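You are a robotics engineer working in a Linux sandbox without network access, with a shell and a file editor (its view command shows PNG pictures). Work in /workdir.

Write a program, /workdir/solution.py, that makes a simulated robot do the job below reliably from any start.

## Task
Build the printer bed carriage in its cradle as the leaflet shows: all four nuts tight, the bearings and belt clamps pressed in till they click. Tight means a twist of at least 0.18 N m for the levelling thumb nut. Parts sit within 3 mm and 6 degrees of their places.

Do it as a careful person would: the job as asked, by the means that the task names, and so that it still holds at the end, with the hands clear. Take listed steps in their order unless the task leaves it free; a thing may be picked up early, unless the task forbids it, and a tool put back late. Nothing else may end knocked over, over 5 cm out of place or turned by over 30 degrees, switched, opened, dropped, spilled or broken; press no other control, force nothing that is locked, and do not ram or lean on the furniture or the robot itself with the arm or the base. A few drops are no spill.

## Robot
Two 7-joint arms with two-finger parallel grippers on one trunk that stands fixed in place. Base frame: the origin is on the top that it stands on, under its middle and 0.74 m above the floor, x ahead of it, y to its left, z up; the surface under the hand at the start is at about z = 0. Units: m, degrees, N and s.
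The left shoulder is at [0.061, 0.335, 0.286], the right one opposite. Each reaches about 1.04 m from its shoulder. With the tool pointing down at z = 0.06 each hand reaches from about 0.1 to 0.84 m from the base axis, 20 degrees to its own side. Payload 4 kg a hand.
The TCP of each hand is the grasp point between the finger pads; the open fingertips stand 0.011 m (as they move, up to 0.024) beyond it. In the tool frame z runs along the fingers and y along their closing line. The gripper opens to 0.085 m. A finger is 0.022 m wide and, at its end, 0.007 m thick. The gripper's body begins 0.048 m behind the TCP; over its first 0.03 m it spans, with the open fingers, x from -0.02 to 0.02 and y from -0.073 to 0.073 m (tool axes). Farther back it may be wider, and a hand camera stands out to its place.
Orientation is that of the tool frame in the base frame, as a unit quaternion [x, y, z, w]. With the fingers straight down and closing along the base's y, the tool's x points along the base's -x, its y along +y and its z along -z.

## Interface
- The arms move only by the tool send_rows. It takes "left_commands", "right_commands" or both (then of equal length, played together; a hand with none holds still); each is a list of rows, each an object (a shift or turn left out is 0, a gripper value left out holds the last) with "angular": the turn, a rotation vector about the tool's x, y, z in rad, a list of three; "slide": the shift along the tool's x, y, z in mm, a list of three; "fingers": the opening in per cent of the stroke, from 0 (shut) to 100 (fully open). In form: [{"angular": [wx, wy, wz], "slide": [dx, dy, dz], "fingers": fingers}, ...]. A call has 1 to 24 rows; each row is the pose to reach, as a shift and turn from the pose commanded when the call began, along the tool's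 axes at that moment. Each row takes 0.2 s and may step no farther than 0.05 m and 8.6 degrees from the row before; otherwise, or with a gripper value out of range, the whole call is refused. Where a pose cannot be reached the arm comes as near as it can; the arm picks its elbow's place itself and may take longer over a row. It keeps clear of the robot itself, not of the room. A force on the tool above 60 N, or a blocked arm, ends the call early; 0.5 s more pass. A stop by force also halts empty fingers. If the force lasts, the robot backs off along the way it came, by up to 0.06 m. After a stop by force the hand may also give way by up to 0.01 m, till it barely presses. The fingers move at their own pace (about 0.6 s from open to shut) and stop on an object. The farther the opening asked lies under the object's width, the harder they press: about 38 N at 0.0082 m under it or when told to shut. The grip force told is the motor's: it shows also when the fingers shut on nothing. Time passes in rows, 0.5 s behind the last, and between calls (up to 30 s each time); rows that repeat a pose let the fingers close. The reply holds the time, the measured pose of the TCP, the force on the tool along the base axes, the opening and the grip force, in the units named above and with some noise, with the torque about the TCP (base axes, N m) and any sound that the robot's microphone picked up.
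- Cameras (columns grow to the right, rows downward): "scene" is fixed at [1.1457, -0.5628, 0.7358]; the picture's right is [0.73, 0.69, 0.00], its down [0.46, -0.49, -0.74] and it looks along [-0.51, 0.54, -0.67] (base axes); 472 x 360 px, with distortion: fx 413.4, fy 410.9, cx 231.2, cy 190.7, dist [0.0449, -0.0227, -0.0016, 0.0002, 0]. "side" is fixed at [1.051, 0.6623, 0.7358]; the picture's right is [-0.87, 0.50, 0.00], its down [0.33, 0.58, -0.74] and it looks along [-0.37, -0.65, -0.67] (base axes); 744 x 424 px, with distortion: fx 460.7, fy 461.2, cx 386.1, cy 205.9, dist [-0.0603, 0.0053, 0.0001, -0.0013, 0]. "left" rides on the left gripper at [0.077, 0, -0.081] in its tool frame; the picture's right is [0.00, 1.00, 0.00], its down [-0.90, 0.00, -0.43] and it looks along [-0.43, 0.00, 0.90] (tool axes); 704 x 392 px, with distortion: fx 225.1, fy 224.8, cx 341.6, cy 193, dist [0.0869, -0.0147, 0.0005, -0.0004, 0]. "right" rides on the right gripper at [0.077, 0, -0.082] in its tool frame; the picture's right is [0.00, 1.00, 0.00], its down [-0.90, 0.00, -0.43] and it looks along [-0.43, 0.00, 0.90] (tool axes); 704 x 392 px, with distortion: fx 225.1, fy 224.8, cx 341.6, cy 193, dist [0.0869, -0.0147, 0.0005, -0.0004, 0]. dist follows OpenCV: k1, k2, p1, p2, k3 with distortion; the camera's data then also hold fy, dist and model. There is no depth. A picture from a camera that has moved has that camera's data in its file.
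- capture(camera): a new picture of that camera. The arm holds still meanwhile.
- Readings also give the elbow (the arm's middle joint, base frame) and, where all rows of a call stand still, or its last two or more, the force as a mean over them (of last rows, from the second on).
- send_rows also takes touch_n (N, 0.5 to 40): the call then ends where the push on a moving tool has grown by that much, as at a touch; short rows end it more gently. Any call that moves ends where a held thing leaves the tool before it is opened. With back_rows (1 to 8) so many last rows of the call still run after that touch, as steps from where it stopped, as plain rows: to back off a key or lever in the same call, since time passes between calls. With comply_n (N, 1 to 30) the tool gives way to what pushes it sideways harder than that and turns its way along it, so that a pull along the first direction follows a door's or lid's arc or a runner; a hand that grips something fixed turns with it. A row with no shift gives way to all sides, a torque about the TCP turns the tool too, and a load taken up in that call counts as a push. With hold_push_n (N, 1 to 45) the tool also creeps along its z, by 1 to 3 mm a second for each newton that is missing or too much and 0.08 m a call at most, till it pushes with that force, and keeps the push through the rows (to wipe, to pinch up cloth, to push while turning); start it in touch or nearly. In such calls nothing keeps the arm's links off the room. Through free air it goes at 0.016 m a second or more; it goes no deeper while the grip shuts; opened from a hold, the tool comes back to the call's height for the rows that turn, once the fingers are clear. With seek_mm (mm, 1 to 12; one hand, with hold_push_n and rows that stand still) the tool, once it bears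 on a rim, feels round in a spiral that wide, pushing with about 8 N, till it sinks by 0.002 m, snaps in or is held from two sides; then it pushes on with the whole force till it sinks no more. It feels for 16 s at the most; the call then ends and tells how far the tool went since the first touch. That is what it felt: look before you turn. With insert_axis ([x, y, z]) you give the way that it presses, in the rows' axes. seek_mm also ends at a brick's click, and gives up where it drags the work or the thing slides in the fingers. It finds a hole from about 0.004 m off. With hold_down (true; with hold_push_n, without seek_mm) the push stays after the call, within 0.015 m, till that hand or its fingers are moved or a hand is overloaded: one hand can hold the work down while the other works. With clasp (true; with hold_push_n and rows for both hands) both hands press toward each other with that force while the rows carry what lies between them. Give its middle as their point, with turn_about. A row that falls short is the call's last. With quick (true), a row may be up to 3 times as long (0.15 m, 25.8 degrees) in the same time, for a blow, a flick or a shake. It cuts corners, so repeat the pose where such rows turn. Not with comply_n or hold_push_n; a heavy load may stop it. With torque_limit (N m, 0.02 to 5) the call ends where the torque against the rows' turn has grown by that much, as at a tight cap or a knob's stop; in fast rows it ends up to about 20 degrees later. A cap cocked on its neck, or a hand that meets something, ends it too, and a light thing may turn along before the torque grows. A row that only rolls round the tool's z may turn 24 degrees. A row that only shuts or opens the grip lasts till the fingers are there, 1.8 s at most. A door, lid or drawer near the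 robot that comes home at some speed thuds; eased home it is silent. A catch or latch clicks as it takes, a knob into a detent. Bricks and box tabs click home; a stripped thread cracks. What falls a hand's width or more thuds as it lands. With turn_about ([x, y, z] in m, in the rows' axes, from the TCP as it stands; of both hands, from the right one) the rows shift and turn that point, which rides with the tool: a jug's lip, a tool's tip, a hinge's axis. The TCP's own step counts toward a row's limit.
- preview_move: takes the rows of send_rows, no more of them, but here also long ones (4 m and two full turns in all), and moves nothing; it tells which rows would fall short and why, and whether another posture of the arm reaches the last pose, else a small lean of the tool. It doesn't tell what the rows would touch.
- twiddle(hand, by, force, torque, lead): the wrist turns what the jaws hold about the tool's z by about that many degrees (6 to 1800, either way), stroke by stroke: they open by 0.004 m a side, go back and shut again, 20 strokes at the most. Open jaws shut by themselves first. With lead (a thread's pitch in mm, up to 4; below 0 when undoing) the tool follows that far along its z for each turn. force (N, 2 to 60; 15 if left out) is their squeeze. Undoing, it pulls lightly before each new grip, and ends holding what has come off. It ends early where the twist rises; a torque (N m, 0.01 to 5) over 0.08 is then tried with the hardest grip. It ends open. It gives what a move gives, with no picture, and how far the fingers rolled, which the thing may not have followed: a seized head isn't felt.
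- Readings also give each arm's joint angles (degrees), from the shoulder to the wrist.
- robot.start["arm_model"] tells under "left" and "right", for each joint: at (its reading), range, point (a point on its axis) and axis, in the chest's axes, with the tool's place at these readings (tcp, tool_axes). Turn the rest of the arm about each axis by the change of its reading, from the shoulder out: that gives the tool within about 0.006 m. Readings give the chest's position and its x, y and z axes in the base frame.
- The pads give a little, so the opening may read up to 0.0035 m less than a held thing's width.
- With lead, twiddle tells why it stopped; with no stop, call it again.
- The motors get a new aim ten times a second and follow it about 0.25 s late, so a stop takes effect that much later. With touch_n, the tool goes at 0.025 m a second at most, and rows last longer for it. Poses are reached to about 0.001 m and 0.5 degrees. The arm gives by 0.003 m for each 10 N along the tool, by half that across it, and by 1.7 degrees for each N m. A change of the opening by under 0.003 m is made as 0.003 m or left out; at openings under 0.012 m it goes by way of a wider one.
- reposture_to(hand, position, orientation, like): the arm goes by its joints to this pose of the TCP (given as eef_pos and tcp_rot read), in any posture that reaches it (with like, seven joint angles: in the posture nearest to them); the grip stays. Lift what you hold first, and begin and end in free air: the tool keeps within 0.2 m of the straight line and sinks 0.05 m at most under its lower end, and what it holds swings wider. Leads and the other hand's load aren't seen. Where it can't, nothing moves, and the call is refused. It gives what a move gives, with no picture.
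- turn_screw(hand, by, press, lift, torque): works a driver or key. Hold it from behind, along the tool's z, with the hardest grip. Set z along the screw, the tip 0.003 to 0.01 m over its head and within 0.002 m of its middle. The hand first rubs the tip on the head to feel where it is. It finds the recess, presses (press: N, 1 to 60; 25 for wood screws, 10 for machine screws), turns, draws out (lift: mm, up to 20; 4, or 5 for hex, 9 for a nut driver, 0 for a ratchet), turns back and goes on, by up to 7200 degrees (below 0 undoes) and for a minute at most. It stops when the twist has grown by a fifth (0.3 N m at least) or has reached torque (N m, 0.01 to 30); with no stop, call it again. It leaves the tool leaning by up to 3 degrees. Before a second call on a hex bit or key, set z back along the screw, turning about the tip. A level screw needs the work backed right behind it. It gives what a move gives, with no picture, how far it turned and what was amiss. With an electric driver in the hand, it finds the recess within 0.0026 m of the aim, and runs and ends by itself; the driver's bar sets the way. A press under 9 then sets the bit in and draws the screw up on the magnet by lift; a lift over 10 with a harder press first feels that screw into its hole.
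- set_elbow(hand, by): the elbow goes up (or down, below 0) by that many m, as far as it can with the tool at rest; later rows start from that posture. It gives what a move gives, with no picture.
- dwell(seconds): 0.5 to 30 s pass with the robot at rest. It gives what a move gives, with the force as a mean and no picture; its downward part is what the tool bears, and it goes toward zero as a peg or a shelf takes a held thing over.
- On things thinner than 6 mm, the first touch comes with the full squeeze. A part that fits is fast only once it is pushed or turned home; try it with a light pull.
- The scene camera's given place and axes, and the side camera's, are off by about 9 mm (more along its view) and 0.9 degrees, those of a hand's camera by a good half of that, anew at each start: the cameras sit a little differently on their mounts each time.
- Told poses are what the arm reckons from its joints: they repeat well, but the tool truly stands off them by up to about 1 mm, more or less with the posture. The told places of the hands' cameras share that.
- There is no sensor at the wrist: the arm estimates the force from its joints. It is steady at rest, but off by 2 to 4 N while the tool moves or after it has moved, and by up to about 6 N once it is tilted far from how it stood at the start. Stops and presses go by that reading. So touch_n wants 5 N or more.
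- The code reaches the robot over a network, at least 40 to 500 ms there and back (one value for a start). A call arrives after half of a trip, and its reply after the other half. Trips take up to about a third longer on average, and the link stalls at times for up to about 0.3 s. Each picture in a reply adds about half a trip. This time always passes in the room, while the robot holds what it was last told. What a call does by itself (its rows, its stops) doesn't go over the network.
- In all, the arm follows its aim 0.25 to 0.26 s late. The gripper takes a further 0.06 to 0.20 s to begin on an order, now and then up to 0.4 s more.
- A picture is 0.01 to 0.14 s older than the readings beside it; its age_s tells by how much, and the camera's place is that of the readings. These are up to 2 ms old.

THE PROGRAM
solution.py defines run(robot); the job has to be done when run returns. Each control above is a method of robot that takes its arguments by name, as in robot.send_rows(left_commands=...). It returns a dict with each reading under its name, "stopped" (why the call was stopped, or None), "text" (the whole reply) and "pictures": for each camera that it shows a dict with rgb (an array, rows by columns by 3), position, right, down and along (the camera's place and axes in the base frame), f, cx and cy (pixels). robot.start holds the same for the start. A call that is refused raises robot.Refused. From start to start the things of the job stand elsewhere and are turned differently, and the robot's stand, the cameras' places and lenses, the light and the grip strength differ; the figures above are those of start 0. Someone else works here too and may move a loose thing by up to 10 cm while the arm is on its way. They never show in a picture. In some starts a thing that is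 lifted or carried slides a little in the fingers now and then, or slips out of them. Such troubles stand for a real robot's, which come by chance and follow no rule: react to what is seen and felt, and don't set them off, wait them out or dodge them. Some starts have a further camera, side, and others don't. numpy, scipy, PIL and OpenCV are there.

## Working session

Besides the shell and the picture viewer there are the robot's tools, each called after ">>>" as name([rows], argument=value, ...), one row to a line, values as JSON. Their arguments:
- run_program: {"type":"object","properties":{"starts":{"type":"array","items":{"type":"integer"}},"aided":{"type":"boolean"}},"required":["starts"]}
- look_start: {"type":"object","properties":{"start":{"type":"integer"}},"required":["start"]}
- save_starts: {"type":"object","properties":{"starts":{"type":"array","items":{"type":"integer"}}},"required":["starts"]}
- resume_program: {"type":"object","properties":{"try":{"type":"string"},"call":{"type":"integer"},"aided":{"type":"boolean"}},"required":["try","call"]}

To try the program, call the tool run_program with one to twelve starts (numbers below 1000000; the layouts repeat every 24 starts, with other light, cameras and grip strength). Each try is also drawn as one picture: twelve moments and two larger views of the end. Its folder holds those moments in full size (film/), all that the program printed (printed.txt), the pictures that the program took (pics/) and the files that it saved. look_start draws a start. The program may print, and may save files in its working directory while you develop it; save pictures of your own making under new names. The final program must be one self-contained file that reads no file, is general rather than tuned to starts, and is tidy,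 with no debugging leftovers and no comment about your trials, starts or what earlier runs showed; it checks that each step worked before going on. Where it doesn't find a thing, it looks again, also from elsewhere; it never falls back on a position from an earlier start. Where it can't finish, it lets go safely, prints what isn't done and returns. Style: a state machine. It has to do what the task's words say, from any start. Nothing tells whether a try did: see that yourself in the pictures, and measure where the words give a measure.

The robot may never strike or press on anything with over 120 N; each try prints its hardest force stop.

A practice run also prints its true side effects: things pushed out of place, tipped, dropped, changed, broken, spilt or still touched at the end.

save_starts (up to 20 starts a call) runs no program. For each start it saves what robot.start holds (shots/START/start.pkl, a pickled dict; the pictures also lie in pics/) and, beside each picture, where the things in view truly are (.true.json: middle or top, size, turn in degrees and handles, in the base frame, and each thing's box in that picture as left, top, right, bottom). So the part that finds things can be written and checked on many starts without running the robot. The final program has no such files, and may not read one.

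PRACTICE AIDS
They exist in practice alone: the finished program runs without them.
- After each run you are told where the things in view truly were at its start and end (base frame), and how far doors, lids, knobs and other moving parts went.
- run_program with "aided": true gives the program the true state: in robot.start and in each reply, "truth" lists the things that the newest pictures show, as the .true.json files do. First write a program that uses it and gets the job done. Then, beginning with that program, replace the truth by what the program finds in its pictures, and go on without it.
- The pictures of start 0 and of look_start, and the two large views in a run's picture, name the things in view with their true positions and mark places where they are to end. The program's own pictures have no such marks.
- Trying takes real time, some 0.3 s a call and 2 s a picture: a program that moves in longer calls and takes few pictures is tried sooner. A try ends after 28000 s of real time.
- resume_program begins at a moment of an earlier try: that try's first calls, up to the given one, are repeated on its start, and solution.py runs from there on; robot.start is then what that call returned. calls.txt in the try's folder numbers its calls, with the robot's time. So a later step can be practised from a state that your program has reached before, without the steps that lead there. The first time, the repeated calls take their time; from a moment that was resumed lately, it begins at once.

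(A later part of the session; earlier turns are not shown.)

```bash
cd /workdir; cat src/i_handle.py src/j_job.py
```

```text
# ---------------------------------------------------------------- handling parts

IN_THE_HAND = np.array([2, 0.5, 2, 1, 6, 1])
TOUCH = 6


class Hold:
    """A part in a hand; `seat` is its pose in the tool frame, and `seen` how it showed when it was taken."""

    def __init__(self, station, part, move):
        self.station, self.part, self.arm, self.grasp = station, part, move.arm, move.grasp
        self.seat = self.seen = inverse(move.grasp.tool)
        self.origin, self.landing = move.start @ self.seat, move.end @ self.seat
        self.opening = move.grasp.width + 2 * JAW_GAP
        part.pose = self.origin

    @property
    def gripping(self):
        return self.arm.reading("grasp_force") > 5 and self.arm.opening > 0.004

    def tool_for(self, place):
        return place @ inverse(self.seat)

    def approach(self):
        """Looks at the part from close by and brings the open fingers down round it."""
        station, part, arm = self.station, self.part, self.arm
        station.make_way(arm)
        arm.set_fingers(self.opening)
        arm.travel(over(self.tool_for(part.pose)), station.obstacles(arm))
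        expected = part.pose
        station.measure(part, [arm.capture()])
        if apart(part.pose, expected) > 0.008:
            raise Trouble(f"the {part.kind.name} has moved")
        self.origin, tool = part.pose, self.tool_for(part.pose)
        arm.settle(raised(tool, 0.012))
        if arm.follow([tool], stride=0.002, touch_n=TOUCH) and not arm.near(tool, 0.002):
            raise Trouble(f"the fingers met something beside the {part.kind.name}")

    def take(self):
        arm, kind = self.arm, self.part.kind
        self.approach()
        arm.set_fingers(0.0)
        if abs(arm.opening - self.grasp.width + 0.001) > 0.003:
            arm.set_fingers(max(self.opening, arm.opening + 2 * JAW_GAP))
            raise Trouble(f"the fingers missed the {kind.name}")
        self.seat = self.seen = pose((inverse(arm.tool) @ self.tool_for(self.origin))[:3, 3] * (1, 0, 1)) @ self.seat
        self.seen = self.sight(arm.capture()).pose
        if kind in FLAT:
            self.seat = self.seen
        arm.load = moved_balls(self.seat, balls_of(kind.bulk))
        arm.go(raised(arm.aim, 0.02), stride=0.006)
        self.feel()

    def feel(self):
        if not self.gripping:
            raise Trouble(f"the {self.part.kind.name} slipped out of the fingers")

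    def sight(self, view):
        """How the part sits in the hand, going by a picture."""
        found = fit([view], self.part.kind.layers, view.tool @ self.seen, view.tool, IN_THE_HAND, (8, 4, 2, 2))
        return found._replace(pose=inverse(view.tool) @ found.pose)

    def bring_over(self, place, height):
        """Takes the part over a place; gives a picture from there, and follows the part if it has slid."""
        self.arm.travel(self.tool_for(raised(place, height)), self.station.obstacles(self.arm, [self.part]))
        view = self.arm.capture()
        self.feel()
        found = self.sight(view)
        if self.part.kind in FLAT and found.support > 0.5:
            self.seat = self.seen = found.pose
        self.part.pose = view.tool @ self.seat
        return view

    def height_over(self, place):
        self.part.pose = self.arm.tool @ self.seat
        return self.part.pose[2, 3] - place[2, 3]

    def lower(self, place, start):
        """Lowers the part straight to a place till it bears; gives how far over that place it is then."""
        self.arm.settle(self.tool_for(raised(place, start)))
        self.feel()
        self.arm.follow([self.tool_for(raised(place, -0.002))], stride=0.0015, touch_n=TOUCH)
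        return self.height_over(place)

    def insert(self, place, depth):
        """Lowers the part into its seat, feeling for the way in if it bears on the rim; gives the height left."""
        arm, self.station.clicked = self.arm, False
        if self.lower(place, depth + 0.004) > depth / 2:
            arm.send([arm.aim] * 3, seek_mm=3, hold_push_n=8, insert_axis=(-arm.aim[2, :3]).tolist())
        return self.height_over(place)

    def let_go(self):
        self.arm.set_fingers(max(self.opening, self.arm.opening + 2 * JAW_GAP))
        self.arm.load = np.zeros((0, 4))
        tool = self.arm.aim
        self.arm.go(raised(tool, 0.012), over(tool), stride=0.008)

    def put_down(self, place):
        self.bring_over(place, 0.02)
        if self.lower(place, 0.01) > 0.008:
            raise Trouble(f"something is in the way of the {self.part.kind.name}")
        self.let_go()
        self.part.pose = place


def press_home(station, part):
    """Presses on a part with shut fingertips, harder each time, till it clicks."""
    top = np.append(part.middle[:2], np.vstack(part.solids)[:, 2].max())
    choices = [(arm, pose(top) @ turn @ pinch(0, lean, 0, (0 if lean else PAD_HALF_WIDTH / MM, 0)).tool, lean)
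               for arm in station.working for turn in ANY_TURN for lean in LEANS]
    costs = [3 * lean ** 2 + max(arm.kinematics.solve([raised(tool, 0.02), raised(tool, -0.03)])[1])
             + 0.2 * apart(arm.tool, tool) for arm, tool, lean in choices]
    for index in np.argsort(costs)[:np.isfinite(costs).sum()]:
        arm, tool, _ = choices[index]
        if arm.fits(tool, station.obstacles(arm, [part], parked=True), hand_balls(0.0), 0.003):
            break
    else:
        raise Trouble(f"no hand can press on the {part.kind.name}")
    station.make_way(arm)
    arm.set_fingers(0.0)
    arm.travel(raised(tool, 0.02), station.obstacles(arm))
    for force in (24, 32, 40):
        arm.go(raised(tool, 0.005), stride=0.01)
        arm.follow([raised(tool, -0.04)], stride=0.002, touch_n=force)
        if station.clicked:
            break
    arm.go(raised(tool, 0.03), stride=0.01)


THREAD_LEAD = 0.0008
SEATED_TWIST = 0.11


def stroke(swing, place, span):
    """Swings the open hand back round a nut, grips it with all its force, turns it and lets go.

    Gives the twist that was left at the end: how much the torque dropped as the fingers opened.
    """
    arm, grasp = swing.arm, swing.grasp

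    def arc(first, last, press):
        return [pose(place[:3, 3] - press * Z, Z * (swing.yaw - angle)) @ grasp.tool
                for angle in np.linspace(first, last, int(abs(last - first) / (8.2 * DEG)) + 2)[1:]]

    turned = -yaw_of(spin(Z, -swing.yaw) @ arm.aim @ inverse(grasp.tool))
    if arm.send(arc(turned, 0, 0)) or arm.send([arm.aim, *arc(0, span, MM)], fingers=0.0):
        raise Trouble("the hand was stopped while it turned a nut")
    if abs(arm.opening - grasp.width + 0.001) > 0.003:
        raise Trouble("the nut is not between the fingers")
    loaded = arm.reading("torque")[2]
    arm.set_fingers(grasp.width + 2 * JAW_GAP)
    return loaded - arm.reading("torque")[2]


def tighten(swing, place):
    """Turns a nut down its stud to a place and on till the pads slip, which takes more twist than the job asks.

    One reading of the twist is too noisy to tell a seated nut from a free one, so several short strokes are taken.
    """
    height = (swing.arm.aim @ inverse(swing.grasp.tool))[2, 3] - place[2, 3]
    for turns in (7, 2, 2):
        for _ in range(round(turns * 2 * np.pi / swing.span)):
            stroke(swing, raised(place, height), swing.span)
            height = max(height - THREAD_LEAD * swing.span / (2 * np.pi), 0.0)
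        if np.mean([stroke(swing, place, 16 * DEG) for _ in range(8)]) > SEATED_TWIST:
            return
    raise Trouble("a nut does not get tight")
# ---------------------------------------------------------------- the job

PATIENCE = 8


class Job:
    """The state machine. Each state is a method that does one step, checks it and returns the next state."""

    def __init__(self, robot):
        self.station = Station(robot)
        self.calibrated = False
        self.hold = None
        self.swing = None
        self.troubles = 0

    def run(self, state):
        while state is not None:
            try:
                state = state()
            except (Trouble, ValueError, cv2.error) as trouble:
                state = self.after(trouble)

    def after(self, trouble):
        print(f"Trouble: {trouble}.")
        self.troubles += 1
        if self.troubles > PATIENCE:
            return self.finish
        return self.recover if self.calibrated else self.locate_again

    # ------------------------------------------------------------ what is due

    def base_of(self, kind):
        return self.station.of_kind(ASSEMBLY[kind].base)[0]

    def free_seats(self, kind):
        frame = self.station.cradle if kind is BED else self.base_of(kind).pose
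        taken = [part.pose for part in self.station.of_kind(kind) if part.fitted]
        return [frame @ seat for seat in ASSEMBLY[kind].seats
                if all(apart(frame @ seat, place) > 0.015 for place in taken)]

    @property
    def due(self):
        """The kind of part that the leaflet's first unfinished step is about."""
        for kind in ASSEMBLY:
            if sum(part.fast for part in self.station.of_kind(kind)) < kind.count:
                return kind
        return None

    @property
    def unfastened(self):
        return next((part for part in self.station.parts if part.fitted and not part.fast), None)

    @property
    def in_the_way(self):
        return next((part for part in self.station.parts if not part.fitted and part.kind in SMALL
                     and part.kind is not self.due and covers(self.station.cradle, [BOARD], part.middle, 0.005)), None)

    def choose(self):
        if self.due is None:
            return self.finish
        if self.unfastened is not None:
            return self.tighten_nut if self.due is NUT else self.press_in
        if not self.station.loose(self.due):
            return self.look_again
        if self.in_the_way is not None:
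            return self.clear_cradle
        return self.fit_nut if self.due is NUT else self.fit_part

    # ------------------------------------------------------------ looking round

    def locate(self):
        station = self.station
        pictures = dict(station.robot.start["pictures"])
        views = [arm.view_of(pictures.pop(arm.hand)) for arm in station.arms]
        station.set_cradle(find_cradle(views + [View(picture) for picture in pictures.values()]))
        return self.calibrate

    def locate_again(self):
        """Looks for the cradle with each hand in turn, from high up."""
        station = self.station
        station.cradle = None
        for arm in station.arms:
            station.unfold(arm)
        station.set_cradle(find_cradle([view for arm in station.arms for view in station.view_round(arm)]))
        return self.calibrate

    def calibrate(self):
        """Readies the arms that reach the cradle, and finds the parts."""
        station = self.station
        station.working = [arm for arm in station.arms
                           if norm(arm.kinematics.shoulder[:2] - station.cradle[:2, 3]) < 0.88]
        for arm in station.arms:
            station.unfold(arm)
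        views = [view for arm in station.working for view in station.calibrate(arm)]
        station.leaflet = find_leaflet(views, station.bench)
        station.take_stock(views)
        self.calibrated, self.troubles = True, 0
        return self.choose

    def survey(self):
        station = self.station
        views = [view for arm in station.working for view in station.view_bench(arm, OVERVIEW, 0.33)]
        station.take_stock(views)
        return self.choose

    def look_again(self):
        """Goes over the bench from lower down till the part that is due shows."""
        station = self.station
        station.take_stock([view for arm in station.working for view in station.view_bench(arm, CLOSE_VIEWS, 0.24)])
        if not station.loose(self.due):
            raise Trouble(f"no {self.due.name} is in sight")
        return self.choose

    # ------------------------------------------------------------ assembling

    def take(self, parts, goals, final=None):
        """Takes one of these parts, and sets it down and takes it anew till it is held right for a goal."""
        station = self.station
        part = parts[self.troubles % len(parts)]
        if part.kind in (BEARING, CLAMP):
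            station.inspect(part)
        for _ in range(5):
            move = plan_move(station, part, goals, final)
            self.hold = Hold(station, part, move)
            self.hold.take()
            if move.goal is not None:
                return self.hold
            self.hold.put_down(self.hold.landing)
        raise Trouble(f"the {part.kind.name} does not come to lie right")

    def clear_cradle(self):
        part = self.in_the_way
        hold = self.take([part], [spot @ spin(Z, yaw * DEG) @ part.kind.rests[0]
                                  for spot in free_spots(self.station, part) for yaw in (0, 45, 90, 135)])
        hold.put_down(hold.landing)
        self.hold = None
        self.station.confirm(part, hold.arm.capture())
        return self.choose

    def fit_part(self):
        """Lays the bed, a spring, the plate, a bearing or a belt clamp into its seat."""
        station, kind = self.station, self.due
        depth = ASSEMBLY[kind].depth
        hold = self.take(station.loose(kind), self.free_seats(kind))
        view = hold.bring_over(hold.landing, depth + 0.01)
        if kind is BED:
            place = hold.arm.cradle @ inverse(station.cradle) @ hold.landing
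        else:
            base = self.base_of(kind)
            seat = inverse(base.pose) @ hold.landing
            station.measure(base, [view])
            place = base.pose @ seat
        if hold.insert(place, depth) > depth / 2:
            raise Trouble(f"the {kind.name} does not go in")
        hold.let_go()
        part, self.hold = hold.part, None
        part.pose = place
        if kind not in (BEARING, CLAMP):
            station.confirm(part, hold.arm.capture())
            if apart(part.pose, place) > 0.004:
                raise Trouble(f"the {kind.name} lies beside its place")
            part.fast, self.troubles = True, 0
        part.fitted = True
        return self.choose

    def press_in(self):
        part = self.unfastened
        if not self.station.clicked:
            press_home(self.station, part)
        part.fitted = part.fast = self.station.clicked
        if not part.fast:
            raise Trouble(f"the {part.kind.name} does not click in")
        self.troubles = 0
        return self.choose

    def fit_nut(self):
        """Sets a nut on a stud, aiming by pictures of the bed from both ends of the hand's swing."""
        station, bed = self.station, self.base_of(NUT)
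        goal = self.free_seats(NUT)[0]
        seat, swing = inverse(bed.pose) @ goal, plan_swing(station, raised(goal, -NUT_ENTRY))
        nuts = sorted(station.loose(NUT), key=lambda nut: norm(nut.middle - swing.arm.kinematics.shoulder))
        hold = self.take(nuts, [goal], swing)
        station.measure(bed, [hold.bring_over(pose(goal[:3, 3], Z * yaw), 0.018)
                              for yaw in (swing.yaw - swing.span, swing.yaw)])
        place = pose((bed.pose @ seat)[:3, 3], Z * swing.yaw)
        if hold.insert(place, ASSEMBLY[NUT].depth) > 0.008:
            raise Trouble("the thumb nut does not go on its stud")
        hold.part.pose = shift(*(hold.part.pose + place)[:2, 3] / 2, place[2, 3] - NUT_ENTRY)
        hold.part.fitted, self.swing = True, swing
        hold.arm.load = np.zeros((0, 4))
        return self.tighten_nut

    def tighten_nut(self):
        station, nut = self.station, self.unfastened
        if self.hold is None:
            tool = pose(nut.pose[:3, 3], Z * self.swing.yaw) @ self.swing.grasp.tool
            self.hold = Hold(station, nut, Move(self.swing.arm, self.swing.grasp, tool, tool, 0, 0.0))
            self.hold.approach()
        tighten(self.swing, nut.pose)
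        nut.fast, self.troubles = True, 0
        self.hold.let_go()
        self.hold = None
        return self.choose

    # ------------------------------------------------------------ when things go wrong

    def free_hands(self):
        """Sets down what is held and draws the hand back."""
        hold, self.hold = self.hold, None
        if hold is None:
            return
        self.station.failed_holds[hold.arm, id(hold.grasp)] += 0.4
        try:
            if hold.gripping and not hold.part.fitted:
                hold.arm.go(raised(hold.arm.aim, 0.035), stride=0.006)
                hold.put_down(hold.origin)
                return
        except Trouble as trouble:
            print(f"Trouble: {trouble}.")
        hold.let_go()

    def recover(self):
        self.free_hands()
        return self.survey

    def finish(self):
        self.troubles = PATIENCE
        try:
            self.free_hands()
            for arm in self.station.working:
                self.station.park(arm)
        except Trouble as trouble:
            print(f"Trouble: {trouble}.")
        for kind in ASSEMBLY:
            done = sum(part.fast for part in self.station.of_kind(kind))
            if done < kind.count:
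                print(f"Not done: {kind.name}, {done} of {kind.count} fitted.")
        if self.due is None:
            print("The bed carriage is built.")


def run(robot):
    job = Job(robot)
    job.run(job.locate)
```

```bash
cd /workdir; cat src/g_station.py src/h_plan.py
```

```text
# ---------------------------------------------------------------- the workplace

class Station:
    """The robot at its bench, and what is known of the things on the bench."""

    def __init__(self, robot):
        self.robot = robot
        self.readings = dict(robot.start)
        self.arms = [Arm(self, hand) for hand in ("left", "right")]
        self.working = []
        self.cradle = self.bench = self.leaflet = None
        self.parts = []
        self.clicked = False
        self.failed_holds = Counter()

    def call(self, name, **arguments):
        try:
            reply = getattr(self.robot, name)(**arguments)
        except self.robot.Refused as refusal:
            raise Trouble(f"{name} was refused: {refusal}") from refusal
        self.readings.update(reply)
        self.clicked |= any(sound in str(reply.get("heard")) for sound in ("snap", "click"))
        return reply

    def obstacles(self, arm, without=(), parked=False):
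        """All that this arm has to keep off; with `parked`, the other arm is taken to be out of the way."""
        room = Obstacles()
        room.add(np.eye(4), TRUNK)
        if self.cradle is None:
            room.add(np.eye(4), [UNKNOWN_BENCH])
        else:
            room.add(self.cradle, [BOARD, *STOPS])
            room.add(self.bench, SURROUNDINGS)
            room.add(*((self.bench, LEAFLET_ANYWHERE) if self.leaflet is None else (self.leaflet, LEAFLET)))
        for other in self.arms:
            room.add_balls(np.array([(*other.kinematics.shoulder[:2], z, 0.05) for z in np.arange(0, 0.21, 0.04)]))
            if other is not arm and not (parked and other in self.working):
                balls = other.balls(other.joints, other.hand_and_load())
                room.add_balls(balls[balls[:, 3] > 0] + (0, 0, 0, 0.02))
        for part in self.parts:
            if part not in without:
                room.add(part.pose, part.kind.bulk)
        return room

    def park(self, arm):
        if not arm.near(arm.parking, 0.02):
            arm.travel(arm.parking, self.obstacles(arm))

    def make_way(self, arm):
        for other in self.working:
            if other is not arm:
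                self.park(other)

    def unfold(self, arm):
        """Takes an arm from whatever posture it is in to its parking place, with the elbow up."""
        for lift in (0.0, 0.06, 0.12):
            target = raised(arm.parking, lift)
            if arm.tool[2, 3] < target[2, 3]:
                arm.follow([raised(arm.tool, target[2, 3] - arm.tool[2, 3])])
            if arm.sweep_clearance(target, self.obstacles(arm)) > 0.005:
                arm.take_posture(target)
                return
        raise Trouble(f"the {arm.hand} arm has no room to unfold")

    def look(self, arm, choices):
        """A picture from the best of some tool poses, given with their costs; None if the arm can reach none."""
        self.make_way(arm)
        room, hand = self.obstacles(arm), arm.hand_and_load()
        poses, costs = zip(*choices)
        costs = costs + arm.kinematics.solve(poses)[1]
        for index in np.argsort(costs)[:min(60, np.isfinite(costs).sum())]:
            if arm.fits(poses[index], room, hand, 0.02):
                arm.travel(poses[index], room)
                return arm.capture()
        return None

    def nearest_arm(self, point):
        return min(self.working, key=lambda arm: norm(arm.kinematics.shoulder[:2] - point[:2]))

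    def look_down(self, point, distance, arm=None, heading=None):
        """A picture of a point from as nearly straight above as the arm can manage."""
        sight = CAMERA_LOOKS - 0.1 * CAMERA_DOWN
        choices = [(pose(point) @ pointing(turn, lean) @ pose(-distance * sight - CAMERA_AT),
                    3 * (lean - 22 * DEG) ** 2 + (0 if heading is None else 1 - np.cos(turn - heading)))
                   for turn in np.arange(0, 360, 15) * DEG for lean in np.arange(-30, 61, 7.5) * DEG]
        return self.look(arm or self.nearest_arm(point), choices)

    def view_round(self, arm):
        """Pictures of all that lies within an arm's reach."""
        base = shift(*arm.kinematics.shoulder[:2])
        side = np.sign(base[1, 3])
        views = [self.look(arm, [(base @ spin(Z, side * heading * DEG) @ shift(reach, 0, 0.38) @ pointing(0, 25 * DEG),
                                  -reach) for reach in (0.3, 0.4, 0.5)]) for heading in (80, 20, -30)]
        self.park(arm)
        return [view for view in views if view is not None]

    def view_cradle(self, arm):
        """Pictures of the cradle with the hand rolled to several sides."""
        centre = self.cradle[:3, 3] + MAT_TOP * Z
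        outward = centre[:2] - arm.kinematics.shoulder[:2]
        views = []
        for swing, roll, distance in ((0, -100, 0.11), (30, -30, 0.15), (0, 0, 0.08), (-30, 30, 0.15), (0, 100, 0.11)):
            heading = np.arctan2(outward[1], outward[0]) + swing * DEG
            views.append(self.look(arm, [
                (pose(centre) @ pointing(heading, lean) @ spin(Z, roll * DEG) @ shift(z=-distance), 2 * lean ** 2)
                for lean in np.arange(-40, 61, 5) * DEG]))
        return [view for view in views if view is not None]

    def view_bench(self, arm, points, distance):
        """Pictures of those points of the bench that lie on this arm's side."""
        points = [point for point in carry(self.bench, points) if self.nearest_arm(point) is arm]
        views = [self.look_down(point, distance, arm, yaw_of(self.bench)) for point in points]
        return [view for view in views if view is not None]

    def calibrate(self, arm):
        """Finds how an arm's camera sits and tints; gives the pictures that this took."""
        near = self.view_cradle(arm)
        far = self.view_bench(arm, OVERVIEW, 0.33)
        if len(near) < 3:
            raise Trouble(f"the {arm.hand} arm cannot view the cradle")
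        arm.mount, arm.cradle = calibrate(near + far, arm.mount, find_cradle(near, self.cradle))
        arm.gains = colour_gains(near, arm.cradle)
        for view in near + far:
            view.mount(arm.mount)
            view.balance(arm.gains)
        self.set_cradle(arm.cradle)
        return far + near[1::2]

    def set_cradle(self, cradle):
        self.cradle = cradle
        self.bench = max((cradle @ spin(Z, side * 90 * DEG) for side in (1, -1)), key=lambda frame: frame[0, 0])

    # ------------------------------------------------------------ keeping track of the parts

    def of_kind(self, kind):
        return [part for part in self.parts if part.kind is kind]

    def floor(self, point):
        """The height of what a loose part would lie on at a point; None outside the workplace."""
        if not covers(self.bench, [WORKPLACE], point):
            return None
        sheets = [(self.cradle, BOARD)] + [(part.pose, sheet) for part in self.parts if part.kind in FLAT
                                           for sheet in part.kind.layers[0].solids]
        return max([0.0] + [carry(place, sheet)[:, 2].max() for place, sheet in sheets
                            if covers(place, [sheet], point)])

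    def resting(self, place):
        """How a bearing lies at a place: level, or with one end up on the edge of something."""
        along = np.linspace(-0.022, 0.022, 23)
        heights = np.array([self.floor(point) or 0.0 for point in carry(place, np.outer(along, X))])
        slopes = np.arange(-20, 21) * 0.015
        middles = (heights - np.outer(slopes, along)).max(1)
        best = np.argmin(middles + 1e-4 * np.abs(slopes))
        return (shift(*place[:2, 3], middles[best]) @ spin(Z, yaw_of(place)) @ spin(Y, -np.arctan(slopes[best]))
                @ BEARING.rests[0])

    def screens(self, kind):
        """What may hide a part of this kind in a picture, or look like it."""
        solids = [*TRUNK, *(rod(*arm.kinematics.shoulder[:2] / MM, 0, 340, 50, 12) for arm in self.arms)]
        if self.leaflet is not None:
            solids += placed(self.leaflet, LEAFLET)
        if kind in (BEARING, REST):
            solids += placed(self.cradle, STOPS)
            solids += [solid for part in self.parts if part.kind in FLAT for solid in part.solids]
        return solids + [solid for part in self.parts if part.fitted for solid in part.solids]

    def search(self, kind, views):
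        """The loose parts of a kind that these pictures show, the likeliest first."""
        if kind in FLAT:
            places = [find_flat(kind, views, work_chart(self.bench), self.screens(kind))]
        else:
            places = [place for _, place in find_small(kind, views, self.screens(kind), self.floor)]
        return [Part(kind, place) for place in places if place is not None]

    def take_stock(self, views):
        """Lists the loose parts anew."""
        self.parts = [part for part in self.parts if part.fitted]
        for kind in FLAT + SMALL:
            missing = kind.count - len(self.of_kind(kind))
            self.parts += self.search(kind, views)[:missing] if missing else []

    def loose(self, kind):
        return [part for part in self.of_kind(kind) if not part.fitted]

    def view_closely(self, point, distance=0.16):
        """Pictures of a point from two sides."""
        arm = self.nearest_arm(point)
        outward = point[:2] - arm.kinematics.shoulder[:2]
        views = [self.look_down(point, distance, arm, np.arctan2(outward[1], outward[0]) + swing * DEG)
                 for swing in (-60, 60)]
        if None in views:
            raise Trouble("no camera can be brought close")
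        return views

    def inspect(self, part):
        """Finds from close by how a small part lies, and whether it leans on something."""
        views = self.view_closely(part.middle)
        found = [other for other in self.search(part.kind, views) if norm(other.middle - part.middle) < 0.025]
        if not found:
            raise Trouble(f"the {part.kind.name} is not where it should be")
        part.pose = self.resting(found[0].pose) if part.kind is BEARING else found[0].pose
        self.measure(part, views)

    def confirm(self, part, view):
        """Measures a part in a picture; if that does not show it clearly, looks again from two sides."""
        try:
            self.measure(part, [view])
        except Trouble:
            self.measure(part, self.view_closely(part.middle))

    def measure(self, part, views):
        """Finds from close pictures where exactly a part is."""
        bottom = np.vstack(part.solids)[:, 2].min()
        around = [solid for other in self.parts if other is not part for solid in other.solids]
        screens = [solid for solid in around + placed(self.cradle, STOPS) if solid[:, 2].max() > bottom + 0.006]
        round_from_above = part.kind in (SPRING, NUT) and abs(part.pose[2, 2]) > 0.99
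        spread = ON_THE_BENCH * (1, 1, 1, 1, 1, 0.001 if round_from_above else 1)
        frame = pose(part.middle, Z * yaw_of(part.pose))
        found = fit(views, part.kind.layers, part.pose, frame, spread, (10, 6, 3, 2), screens)
        if found.support < 0.5 and (part.kind in FLAT or resemblance(
                views, part.kind.layers[0], found.pose, {view: view.clear(screens) for view in views}) < 0.45):
            raise Trouble(f"the {part.kind.name} is not where it should be")
        part.pose = found.pose
        return found
# ---------------------------------------------------------------- planning how a part gets to its place

JAW_GAP = 0.004
Move = namedtuple("Move", "arm grasp start end goal cost")


def over(tool):
    """The pose from which the hand looks at a part before taking it."""
    return raised(tool, 0.022) @ shift(z=-0.025)


def free_spots(station, part):
    """Some well spread places on the bare bench where a part can be set down and taken anew."""
    grid = carry(station.bench, [(x, y, 0.01) for x in np.arange(-0.28, 0.11, 0.02)
                                 for y in np.arange(-0.42, 0.43, 0.02)])
    radius = norm(np.vstack(part.kind.bulk) - middle_of(part.kind.bulk)).max()
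    room = station.obstacles(None, [part], parked=True)
    gaps = room.gaps(np.column_stack([grid, np.full(len(grid), radius)]))
    stretch = sum(np.abs(norm(grid[:, :2] - arm.kinematics.shoulder[:2]) - 0.48) for arm in station.working)
    spots = []
    for index in np.argsort(0.1 * stretch - np.minimum(gaps, 0.08)):
        if gaps[index] > 0.022 and all(norm(grid[index] - spot) > 0.11 for spot in spots):
            spots.append(grid[index])
    return [shift(*spot[:2]) for spot in spots[:6]]


def plan_move(station, part, goals, final=None):
    """The first move of the cheapest chain of moves that takes a part to one of the goals.

    Between moves the part is set down on a free spot, in any way that it can lie. In the graph of the search,
    each place of the part is joined to each hold (an arm and a grasp) that works there. If a `final` hold is
    given, only that one may be used at the goals.
    """
    kind = part.kind
    stages = [spot @ spin(Z, yaw) @ rest for spot in free_spots(station, part) for rest in kind.rests
              for yaw in np.arange(0, 360, 20 if len(kind.symmetries) < 4 or tilt_of(rest) > 0.1 else 360) * DEG]
    places = np.array([part.pose, *goals, *stages])
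    holds = list(product(station.working, kind.grasps))
    rooms = {arm: station.obstacles(arm, [part], parked=True) for arm in station.working}
    hands = [np.vstack([hand_balls(grasp.width + gap) for gap in (0, 2 * JAW_GAP)]) for _, grasp in holds]

    tools = places[:, None, None] @ np.array(kind.symmetries) @ np.array([grasp.tool for _, grasp in holds])[:, None]
    costs = np.full(tools.shape[:3], np.inf)
    for index, (arm, grasp) in enumerate(holds):
        heights = tools[:, index, :, 2] @ np.column_stack([hands[index][:, :3], np.ones(len(hands[index]))]).T
        above = (heights - hands[index][:, 3]).min(-1) > 0.5 * MM
        if final is not None and not (arm is final.arm and grasp is final.grasp):
            above[1:1 + len(goals)] = False
        if above.any():
            strains = [arm.kinematics.solve(raised(tools[:, index][above], lift))[1] for lift in (0.0, 0.04)]
            costs[:, index][above] = 0.7 + grasp.cost + station.failed_holds[arm, id(grasp)] + np.maximum(*strains)

    def works(place, hold, turn):
        arm, tool = holds[hold][0], tools[place, hold, turn]
        return all(arm.fits(step, rooms[arm], hands[hold], 0.5 * MM) for step in (tool, raised(tool, 0.012), over(tool)))

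    checked = set()
    for _ in range(600):
        graph = np.zeros((len(places) + len(holds),) * 2)
        graph[:len(places), len(places):] = np.nan_to_num(costs.min(2), posinf=0)
        totals, before = dijkstra(graph, directed=False, indices=0, return_predecessors=True)
        goal = int(np.argmin(totals[1:1 + len(goals)]))
        if np.isinf(totals[1 + goal]):
            break
        chain = [1 + goal]
        while chain[0] != 0:
            chain.insert(0, before[chain[0]])
        links = [(min(pair), max(pair) - len(places)) for pair in zip(chain, chain[1:])]
        links = [(*link, int(costs[link].argmin())) for link in links]
        for link in set(links) - checked:
            while np.isfinite(costs[link]) and not works(*link):
                costs[link] = np.inf
                link = (*link[:2], int(costs[link[:2]].argmin()))
            checked.add(link)
        if all(np.isfinite(costs[link]) for link in links):
            arm, grasp = holds[links[0][1]]
            return Move(arm, grasp, tools[links[0]], tools[links[1]], goal if len(links) == 2 else None,
                        totals[1 + goal])
    raise Trouble(f"no hand can take the {kind.name} to its place")


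Swing = namedtuple("Swing", "arm grasp yaw span")


def plan_swing(station, place):
    """How a hand can turn a nut at this place: clockwise from `yaw` through `span`.

    Far studs are out of reach for an upright hand, so the hand leans and swings round the stud on a cone.
    """
    choices = []
    for arm, grasp in product(station.working, NUT.grasps):
        tools = np.array([place @ turn @ grasp.tool for turn in ANY_TURN])
        strains = np.maximum(*(arm.kinematics.solve(raised(tools, lift))[1] for lift in (0.0, 0.04)))
        for first, steps in product(range(len(tools)), (4, 6, 8)):
            sweep = np.arange(first, first - steps - 1, -1)
            choices.append((strains[sweep].max() + 3 * grasp.cost + 5 / steps, arm, grasp, tools[sweep]))
    rooms = {arm: station.obstacles(arm, [nut for nut in station.of_kind(NUT) if apart(nut.pose, place) < 0.01],
                                    parked=True) for arm in station.working}
    for cost, arm, grasp, tools in sorted(choices, key=lambda choice: choice[0]):
        hand = hand_balls(grasp.width + 2 * JAW_GAP)
        if np.isfinite(cost) and all(arm.fits(tool, rooms[arm], hand, MM) for tool in (*tools, over(tools[0]))):
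            return Swing(arm, grasp, yaw_of(tools[0] @ inverse(grasp.tool)), (len(tools) - 1) * 15 * DEG)
    raise Trouble("no hand can turn a nut there")
```

```bash
cd /workdir; cat src/e_parts.py src/ee_find.py
```

```text
# ---------------------------------------------------------------- colours

def tint(rgb):
    """Hue in degrees (-180 to 180), saturation and value."""
    hue, saturation, value = np.moveaxis(cv2.cvtColor(rgb, cv2.COLOR_RGB2HSV), -1, 0)
    return (hue + 180) % 360 - 180, saturation, value


def green(rgb):
    red, middle, blue = np.moveaxis(rgb, -1, 0)
    return soft((middle - red) / (middle + 20), 0.02, 0.16) * soft((middle - blue) / (middle + 20), -0.1, 0.0)


def crimson(rgb):
    hue, saturation, value = tint(rgb)
    return soft(hue, 11, 6) * soft(hue, -30, -20) * soft(saturation, 0.25, 0.4) * soft(value, 20, 40)


def orange(rgb):
    hue, saturation, value = tint(rgb)
    return (soft(hue - 15 * saturation, 17.5, 13.5) * soft(hue, 4, 9) * soft(saturation, 0.25, 0.4)
            * soft(value, 20, 40))


def heater(rgb):
    hue, saturation, _ = tint(rgb)
    return soft(hue - 15 * saturation, 17.5, 13.5) * soft(hue, -20, -10) * soft(saturation, 0.18, 0.4)


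def yellow(rgb):
    hue, saturation, _ = tint(rgb)
    coils = soft(hue, 35, 40) * soft(hue, 70, 60) * soft(saturation, 0.45, 0.6)
    return cv2.morphologyEx(coils, cv2.MORPH_CLOSE, cv2.getStructuringElement(cv2.MORPH_ELLIPSE, (5, 5)))


def grey(rgb):
    red, middle, blue = np.moveaxis(rgb, -1, 0)
    return soft((red - blue) / (red + 15), 0.3, 0.15) * soft((middle - red) / (middle + 20), 0.16, 0.08)


def dark(rgb):
    return grey(rgb) * soft(rgb[..., 0] / np.percentile(rgb[::4, ::4, 0], 75), 0.9, 0.7)


def pale(rgb):
    return grey(rgb) * soft(rgb[..., 0] / np.percentile(rgb[::4, ::4, 0], 75), 0.6, 0.9)


# ---------------------------------------------------------------- the bench

CORNERS = list(product((1, -1), repeat=2))
MAT_TOP = 0.010
STOPS = ([block(sx * 37, sx * 63, sy * 79, sy * 88, 0, 20) for sx, sy in CORNERS]
         + [block(sx * 101, sx * 110, sy * 25, sy * 51, 0, 20) for sx, sy in CORNERS])
BOARD = block(-121, 121, -99, 99, 0, 10)
MAT = [Layer(green, [block(-100, 100, -78, 78, 9.9, 10)], STOPS)]

# Patches of the mat, of its board and of the bench, with their colours under neutral light.
SWATCHES = [([block(-95, 95, -72, 72, 9.9, 10)], (0.73, 1, 0.79)),
            ([block(-30, 30, side * 84, side * 94, 9.9, 10) for side in (1, -1)], (1.18, 1, 0.73)),
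            ([block(-400, 400, side * 115, side * 170, 0, 0.1) for side in (1, -1)], (1.33, 1, 0.68))]

# The leaflet's frame is the middle of its foot line, with x toward the reader.
LEAFLET = [block(-195, -step * 17, -215, 215, step * 33.5, step * 33.5 + 33.5) for step in range(8)]

# The bench's frame is the cradle's middle, with x away from the robot. Stock stands behind the work,
# and other people's things beside it.
SURROUNDINGS = [block(-600, -365, -700, 700, 0, 100), block(-600, 250, 660, 1500, 0, 270)]
WORKPLACE = block(-370, 210, -620, 640, 0, 0)
OVERVIEW = [(0.03, 0.3, 0), (-0.18, 0.3, 0), (0.03, -0.3, 0), (-0.18, -0.3, 0)]
CLOSE_VIEWS = [(x, y * side, 0) for y in (0.46, 0.23, 0, -0.23, -0.46) for x, side in ((0.05, 1), (-0.2, 1))]
LEAFLET_ANYWHERE = [solid * (1, 1.7, 1) - (0.27, 0, 0) for solid in LEAFLET]
UNKNOWN_BENCH = block(-1500, 1500, -1500, 1500, 0, 270)


# ---------------------------------------------------------------- the parts

Grasp = namedtuple("Grasp", "tool width cost")
LEANS = np.arange(-37.5, 46, 7.5) * DEG
HALF_TURN = [np.eye(4), spin(Z, np.pi)]
ANY_TURN = [spin(Z, angle) for angle in np.arange(0, 360, 15) * DEG]


@dataclass(eq=False)
class Kind:
    """A sort of part: how it looks, the room it takes, the ways it can lie, and how it may be held."""
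    name: str
    count: int
    layers: list
    bulk: list
    rests: list
    symmetries: list
    grasps: list


def pinch(heading, lean, width, corner, cost=0.0):
    """A grasp with the lowest corner of the pads at `corner`: so far behind the part's axis, and so high."""
    side = 1 if lean >= 0 else -1
    tool = (spin(Z, heading * DEG) @ shift(-side * corner[0] * MM, 0, corner[1] * MM) @ pointing(0, lean)
            @ shift(side * PAD_HALF_WIDTH, 0, -reach_of_fingers(width * MM)))
    return Grasp(tool, width * MM, cost + 0.8 * lean ** 2)


def top_grasps(heading, width, floor, cost=0.0):
    """Grasps from above at several leans, with the pads reaching down to a height."""
    return [pinch(heading, lean, width, (11 * np.cos(lean) * (1 - abs(lean) / (50 * DEG)), floor), cost)
            for lean in LEANS]


def tipping_grasps(heading, width, half_depth):
    """Slanted grasps whose pads clear the bench both when the part lies and when it stands."""
    return [pinch(heading, side * lean, width, (22 * np.cos(lean) - half_depth + 2, 2))
            for lean in np.arange(30, 66, 5) * DEG for side in (1, -1)]


def lying_grasps(lying, grasps):
    """Grasps that are drawn for a part as it lies, from either side, in the part's own frame."""
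    return [grasp._replace(tool=inverse(lying) @ turn @ grasp.tool) for grasp in grasps for turn in HALF_TURN]


BED_TOP = 3
STUD_TOP = 34
STUDS = [(sx * 85, sy * 63) for sx, sy in ((1, 1), (-1, -1), (-1, 1), (1, -1))]
TERMINAL = block(-15.5, 15.5, -11, 11, BED_TOP, 18)
STUD_RODS = [rod(x, y, BED_TOP, STUD_TOP, 2.5, 8) for x, y in STUDS]
BED = Kind(
    "heated bed", 1,
    [Layer(heater, [block(-96.8, 96.8, -74.5, 74.5, 3.9, 4)], [TERMINAL, *STUD_RODS])],
    [block(-100, 100, -78, 78, 0, BED_TOP), TERMINAL, *STUD_RODS],
    [np.eye(4)], HALF_TURN,
    top_grasps(0, 22, 6.5) + top_grasps(90, 31, 6.5))

SPRING_LENGTH = 20
COIL = rod(0, 0, 0, SPRING_LENGTH, 6)
COIL_LYING = shift(-0.01, 0, 0.006) @ spin(Y, 90 * DEG)
SPRING = Kind(
    "levelling spring", 4, [Layer(yellow, [COIL])], [COIL],
    [np.eye(4), COIL_LYING],
    ANY_TURN + [shift(z=SPRING_LENGTH * MM) @ spin(X, np.pi) @ turn for turn in ANY_TURN],
    top_grasps(0, 12, 7) + tipping_grasps(0, 12, 6) + lying_grasps(COIL_LYING, top_grasps(0, 12, 1.5)))

PLATE_TOP = 4
PLATE_ARMS = [carry(shift(x * MM, y * MM) @ spin(Z, np.arctan2(np.sign(y) * 0.466, np.sign(x))),
                    block(-50, 0, -8.2, 8.2, 0, PLATE_TOP)) for x, y in STUDS]
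PLATE_BODY = [block(-45.5, 45.5, -59.5, 59.5, 0, PLATE_TOP), *PLATE_ARMS,
              *(rod(x, y, 0, PLATE_TOP, 12.5) for x, y in STUDS)]
PLATE_FITTINGS = ([block(-33.5, 33.5, -9.6, 9.6, PLATE_TOP, 13), block(-12, 12, -9.5, 9.5, PLATE_TOP, 15)]
                  + [block(-25, 25, y - 5.6, y + 5.6, PLATE_TOP, 7) for y in (44, -44)]
                  + [block(sx * 24.5, sx * 27, sy * 33, sy * 55, PLATE_TOP, 12.7) for sx, sy in CORNERS]
                  + [block(sx * 14.5, sx * 24.5, y + sy * 8.2, y + sy * 11.3, PLATE_TOP, 18)
                     for sx, sy in CORNERS for y in (44, -44)])
PLATE = Kind(
    "carriage plate", 1,
    [Layer(dark, PLATE_BODY, PLATE_FITTINGS), Layer(green, PLATE_FITTINGS)], PLATE_BODY + PLATE_FITTINGS,
    [np.eye(4)], HALF_TURN,
    top_grasps(0, 19, PLATE_TOP + 2) + top_grasps(90, 67, PLATE_TOP + 2))

WHEEL = rod(0, 0, 3, 13, 15.5)
NUT = Kind(
    "thumb nut", 4, [Layer(crimson, [WHEEL])], [WHEEL, rod(0, 0, 0, 3, 6)],
    [np.eye(4)], ANY_TURN,
    top_grasps(0, 31, 2.5))

# The bearing's frame is its middle, with x along its bore. Only its top looks grey: the rest mirrors the bench.
SLEEVE = carry(spin(Y, 90 * DEG), rod(0, 0, -22.5, 22.5, 7.5))
SHINE = np.vstack([SLEEVE[SLEEVE[:, 2] > 4.5 * MM], carry(spin(Y, 90 * DEG), rod(-1.7, 0, -14, 14, 5.8))])
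BEARING = Kind(
    "linear bearing", 2, [Layer(grey, [SHINE])], [SLEEVE],
    [shift(z=0.0075)], HALF_TURN,
    top_grasps(0, 15, -5) + top_grasps(90, 45, -0.5, cost=0.5))

# The clamp's frame is the end of its tongue, with z toward its head.
CLAMP_SHAPE = [block(-7, 7, -6, 6, 0, 10), block(-9, 9, -8, 8, 10, 20)]
CLAMP_LYING = shift(0, 0.01, 0.008) @ spin(X, 90 * DEG)
CLAMP = Kind(
    "belt clamp", 2, [Layer(orange, CLAMP_SHAPE)], CLAMP_SHAPE,
    [CLAMP_LYING, np.eye(4)], HALF_TURN,
    top_grasps(90, 18, 12.5) + top_grasps(0, 16, 12.5) + tipping_grasps(90, 18, 8)
    + lying_grasps(CLAMP_LYING, top_grasps(90, 18, 2) + top_grasps(0, 20, 2, cost=0.5)
                   + top_grasps(90, 18, 11.2, cost=1.0) + top_grasps(0, 20, 11.2, cost=2.0)))

TRAY = block(-30, 30, -40, 40, 7.9, 8)
REST = Kind("bearing rest", 1, [Layer(grey, [TRAY])], [block(-30, 30, -40, 40, 0, 12)], [np.eye(4)], HALF_TURN, [])

FLAT = (BED, PLATE, REST)
SMALL = (SPRING, NUT, BEARING, CLAMP)

# The leaflet's steps, in order: the seats of each kind in the frame of its base (None for the cradle),
# and how far over its seat a part meets the rim of its way in.
Fitting = namedtuple("Fitting", "base seats depth")
STACK = (BED_TOP + SPRING_LENGTH) * MM
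NUT_ENTRY = 0.0045
ASSEMBLY = {
    BED: Fitting(None, [shift(z=MAT_TOP)], 0.010),
    SPRING: Fitting(BED, [shift(x * MM, y * MM, BED_TOP * MM) for x, y in STUDS], 0.031),
    PLATE: Fitting(BED, [shift(z=STACK)], 0.011),
    NUT: Fitting(BED, [shift(x * MM, y * MM, STACK + PLATE_TOP * MM + NUT_ENTRY) for x, y in STUDS], 0.0025),
    BEARING: Fitting(PLATE, [shift(0, side * 0.044, 0.0145) for side in (1, -1)], 0.007),
    CLAMP: Fitting(PLATE, [shift(side * 0.023, 0, PLATE_TOP * MM) for side in (1, -1)], 0.009)}
# ---------------------------------------------------------------- finding things

# How far a pose may be off, in millimetres and degrees along and about level axes.
ON_THE_BENCH = np.array([4, 4, 0.01, 0.01, 0.01, 8])


class Part:
    def __init__(self, kind, place):
        self.kind, self.pose = kind, place
        self.fitted = False
        self.fast = False

    @property
    def middle(self):
        return carry(self.pose, middle_of(self.kind.bulk))

    @property
    def solids(self):
        return placed(self.pose, self.kind.bulk)


def middle_of(solids):
    corners = np.vstack(solids)
    return (corners.min(0) + corners.max(0)) / 2


def colour_gains(views, cradle):
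    """The gains that take a camera's colour cast out of its pictures."""
    casts = []
    for solids, neutral in SWATCHES:
        seen = np.median(np.vstack([view.rgb[view.paint(placed(cradle, solids)) & view.clear()] for view in views]), 0)
        casts.append(np.log(seen / seen[1] / neutral))
    return np.exp(-np.mean(casts, 0))


def find_cradle(views, near=None):
    if near is None:
        chart, yaws = Chart((0.3, 0.0), np.array([0.8, 1.2]), 0.005, MAT_TOP), np.arange(0, 180, 6) * DEG
    else:
        chart, yaws = Chart(near[:2, 3], 0.2, 0.002, MAT_TOP), yaw_of(near) + np.arange(-12, 13) * DEG
    place, score = match(chart, chart.overlay(views, green), MAT[0].solids, [BOARD], yaws)
    if score < 0.45:
        raise Trouble("the cradle is not in sight")
    return place


def find_leaflet(views, bench):
    chart = Chart(carry(bench, (-0.3, 0, 0)), np.array([0.16, 0.6]), 0.002, 0.0)
    place, score = match(chart, chart.overlay(views, pale), [block(-14, 0, -210, 210, 0, 0)],
                         [block(0, 14, -210, 210, 0, 0), block(-14, 14, -300, 300, 0, 0)],
                         yaw_of(bench) + np.arange(-20, 21) * DEG)
    return place if score > 0.5 else None


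def work_chart(bench):
    return Chart(carry(bench, middle_of([WORKPLACE])), np.ptp(WORKPLACE, axis=0)[:2] / 2 + 0.04, 0.003, 0.004)


def best_views(views, point, count):
    """The nearest views that have a point well inside the picture."""
    showing = [view for view in views if view.inside(view.project(point), 12)]
    return sorted(showing, key=lambda view: norm(view.eye - point))[:count]


def find_flat(kind, views, chart, screens):
    """The pose of a large flat part, or None."""
    layer = kind.layers[0]
    reach = np.abs(np.vstack(layer.solids)).max(0) / MM + 12
    guess, score = match(chart, chart.overlay(views, layer.colour, screens), layer.solids,
                         [block(-reach[0], reach[0], -reach[1], reach[1], 0, 0)], np.arange(0, 180, 3) * DEG)
    if score < 0.35:
        return None
    found = fit(best_views(views, guess[:3, 3], 3), kind.layers, guess, guess, ON_THE_BENCH, screens=screens)
    return found.pose if found.support > 0.4 else None


def spots(kind, view, clear, floor):
    """The pixels in the middle of the spots that have the colour and the size of a small part."""
    layer = kind.layers[0]
    _, _, stats, pixels = cv2.connectedComponentsWithStats(((view.map(layer.colour) > 0.5) & clear).astype(np.uint8))
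    for area, pixel in zip(stats[1:, cv2.CC_STAT_AREA], pixels[1:]):
        point = view.meet(pixel, 0.01)
        if area > 20 and floor(point) is not None:
            if 0.35 < area / max(view.paint(placed(shift(*point[:2]) @ kind.rests[0], layer.solids)).sum(), 1) < 2.8:
                yield point, pixel


def find_small(kind, views, screens, floor):
    """The poses of the small parts of a kind with their scores, the likeliest first.

    `floor` tells the height of what lies at a point, or None where no part is looked for.
    """
    layer, middle = kind.layers[0], np.vstack(kind.layers[0].solids).mean(0)
    clear = {view: view.clear(screens) for view in views}
    sightings = [(view, point, pixel) for view in views for point, pixel in spots(kind, view, clear[view], floor)]
    found = []
    for view, point, pixel in sorted(sightings, key=lambda sighting: norm(sighting[0].eye - sighting[1])):
        if any(score > 0.75 and norm((carry(place, middle) - point)[:2]) < 0.016 for score, place in found):
            continue
        near = [view, *best_views([other for other in views if other is not view and other.shows(point, clear[other])],
                                  point, 2)]
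        guesses = []
        for rest, yaw in product(kind.rests, np.arange(0, 360, 15) * DEG):
            turned = shift(z=floor(point)) @ spin(Z, yaw) @ rest
            centre = carry(turned, middle)
            guesses.append(pose(view.meet(pixel, centre[2]) - centre) @ turned)
        guesses.sort(key=lambda guess: -resemblance(near[:2], layer, guess, clear))
        if resemblance(near[:2], layer, guesses[0], clear) > 0.3:
            fits = [fit(near, kind.layers, guess, pose(carry(guess, middle)), ON_THE_BENCH, (4, 3, 2), screens).pose
                    for guess in guesses[:6]]
            found.append(max(((resemblance(near, layer, place, clear), place) for place in fits),
                             key=lambda pair: pair[0]))
    distinct = []
    for score, place in sorted(found, key=lambda pair: -pair[0]):
        if score > 0.45 and all(norm(carry(place, middle) - carry(other, middle)) > 0.014 for _, other in distinct):
            distinct.append((score, place))
    return distinct
```

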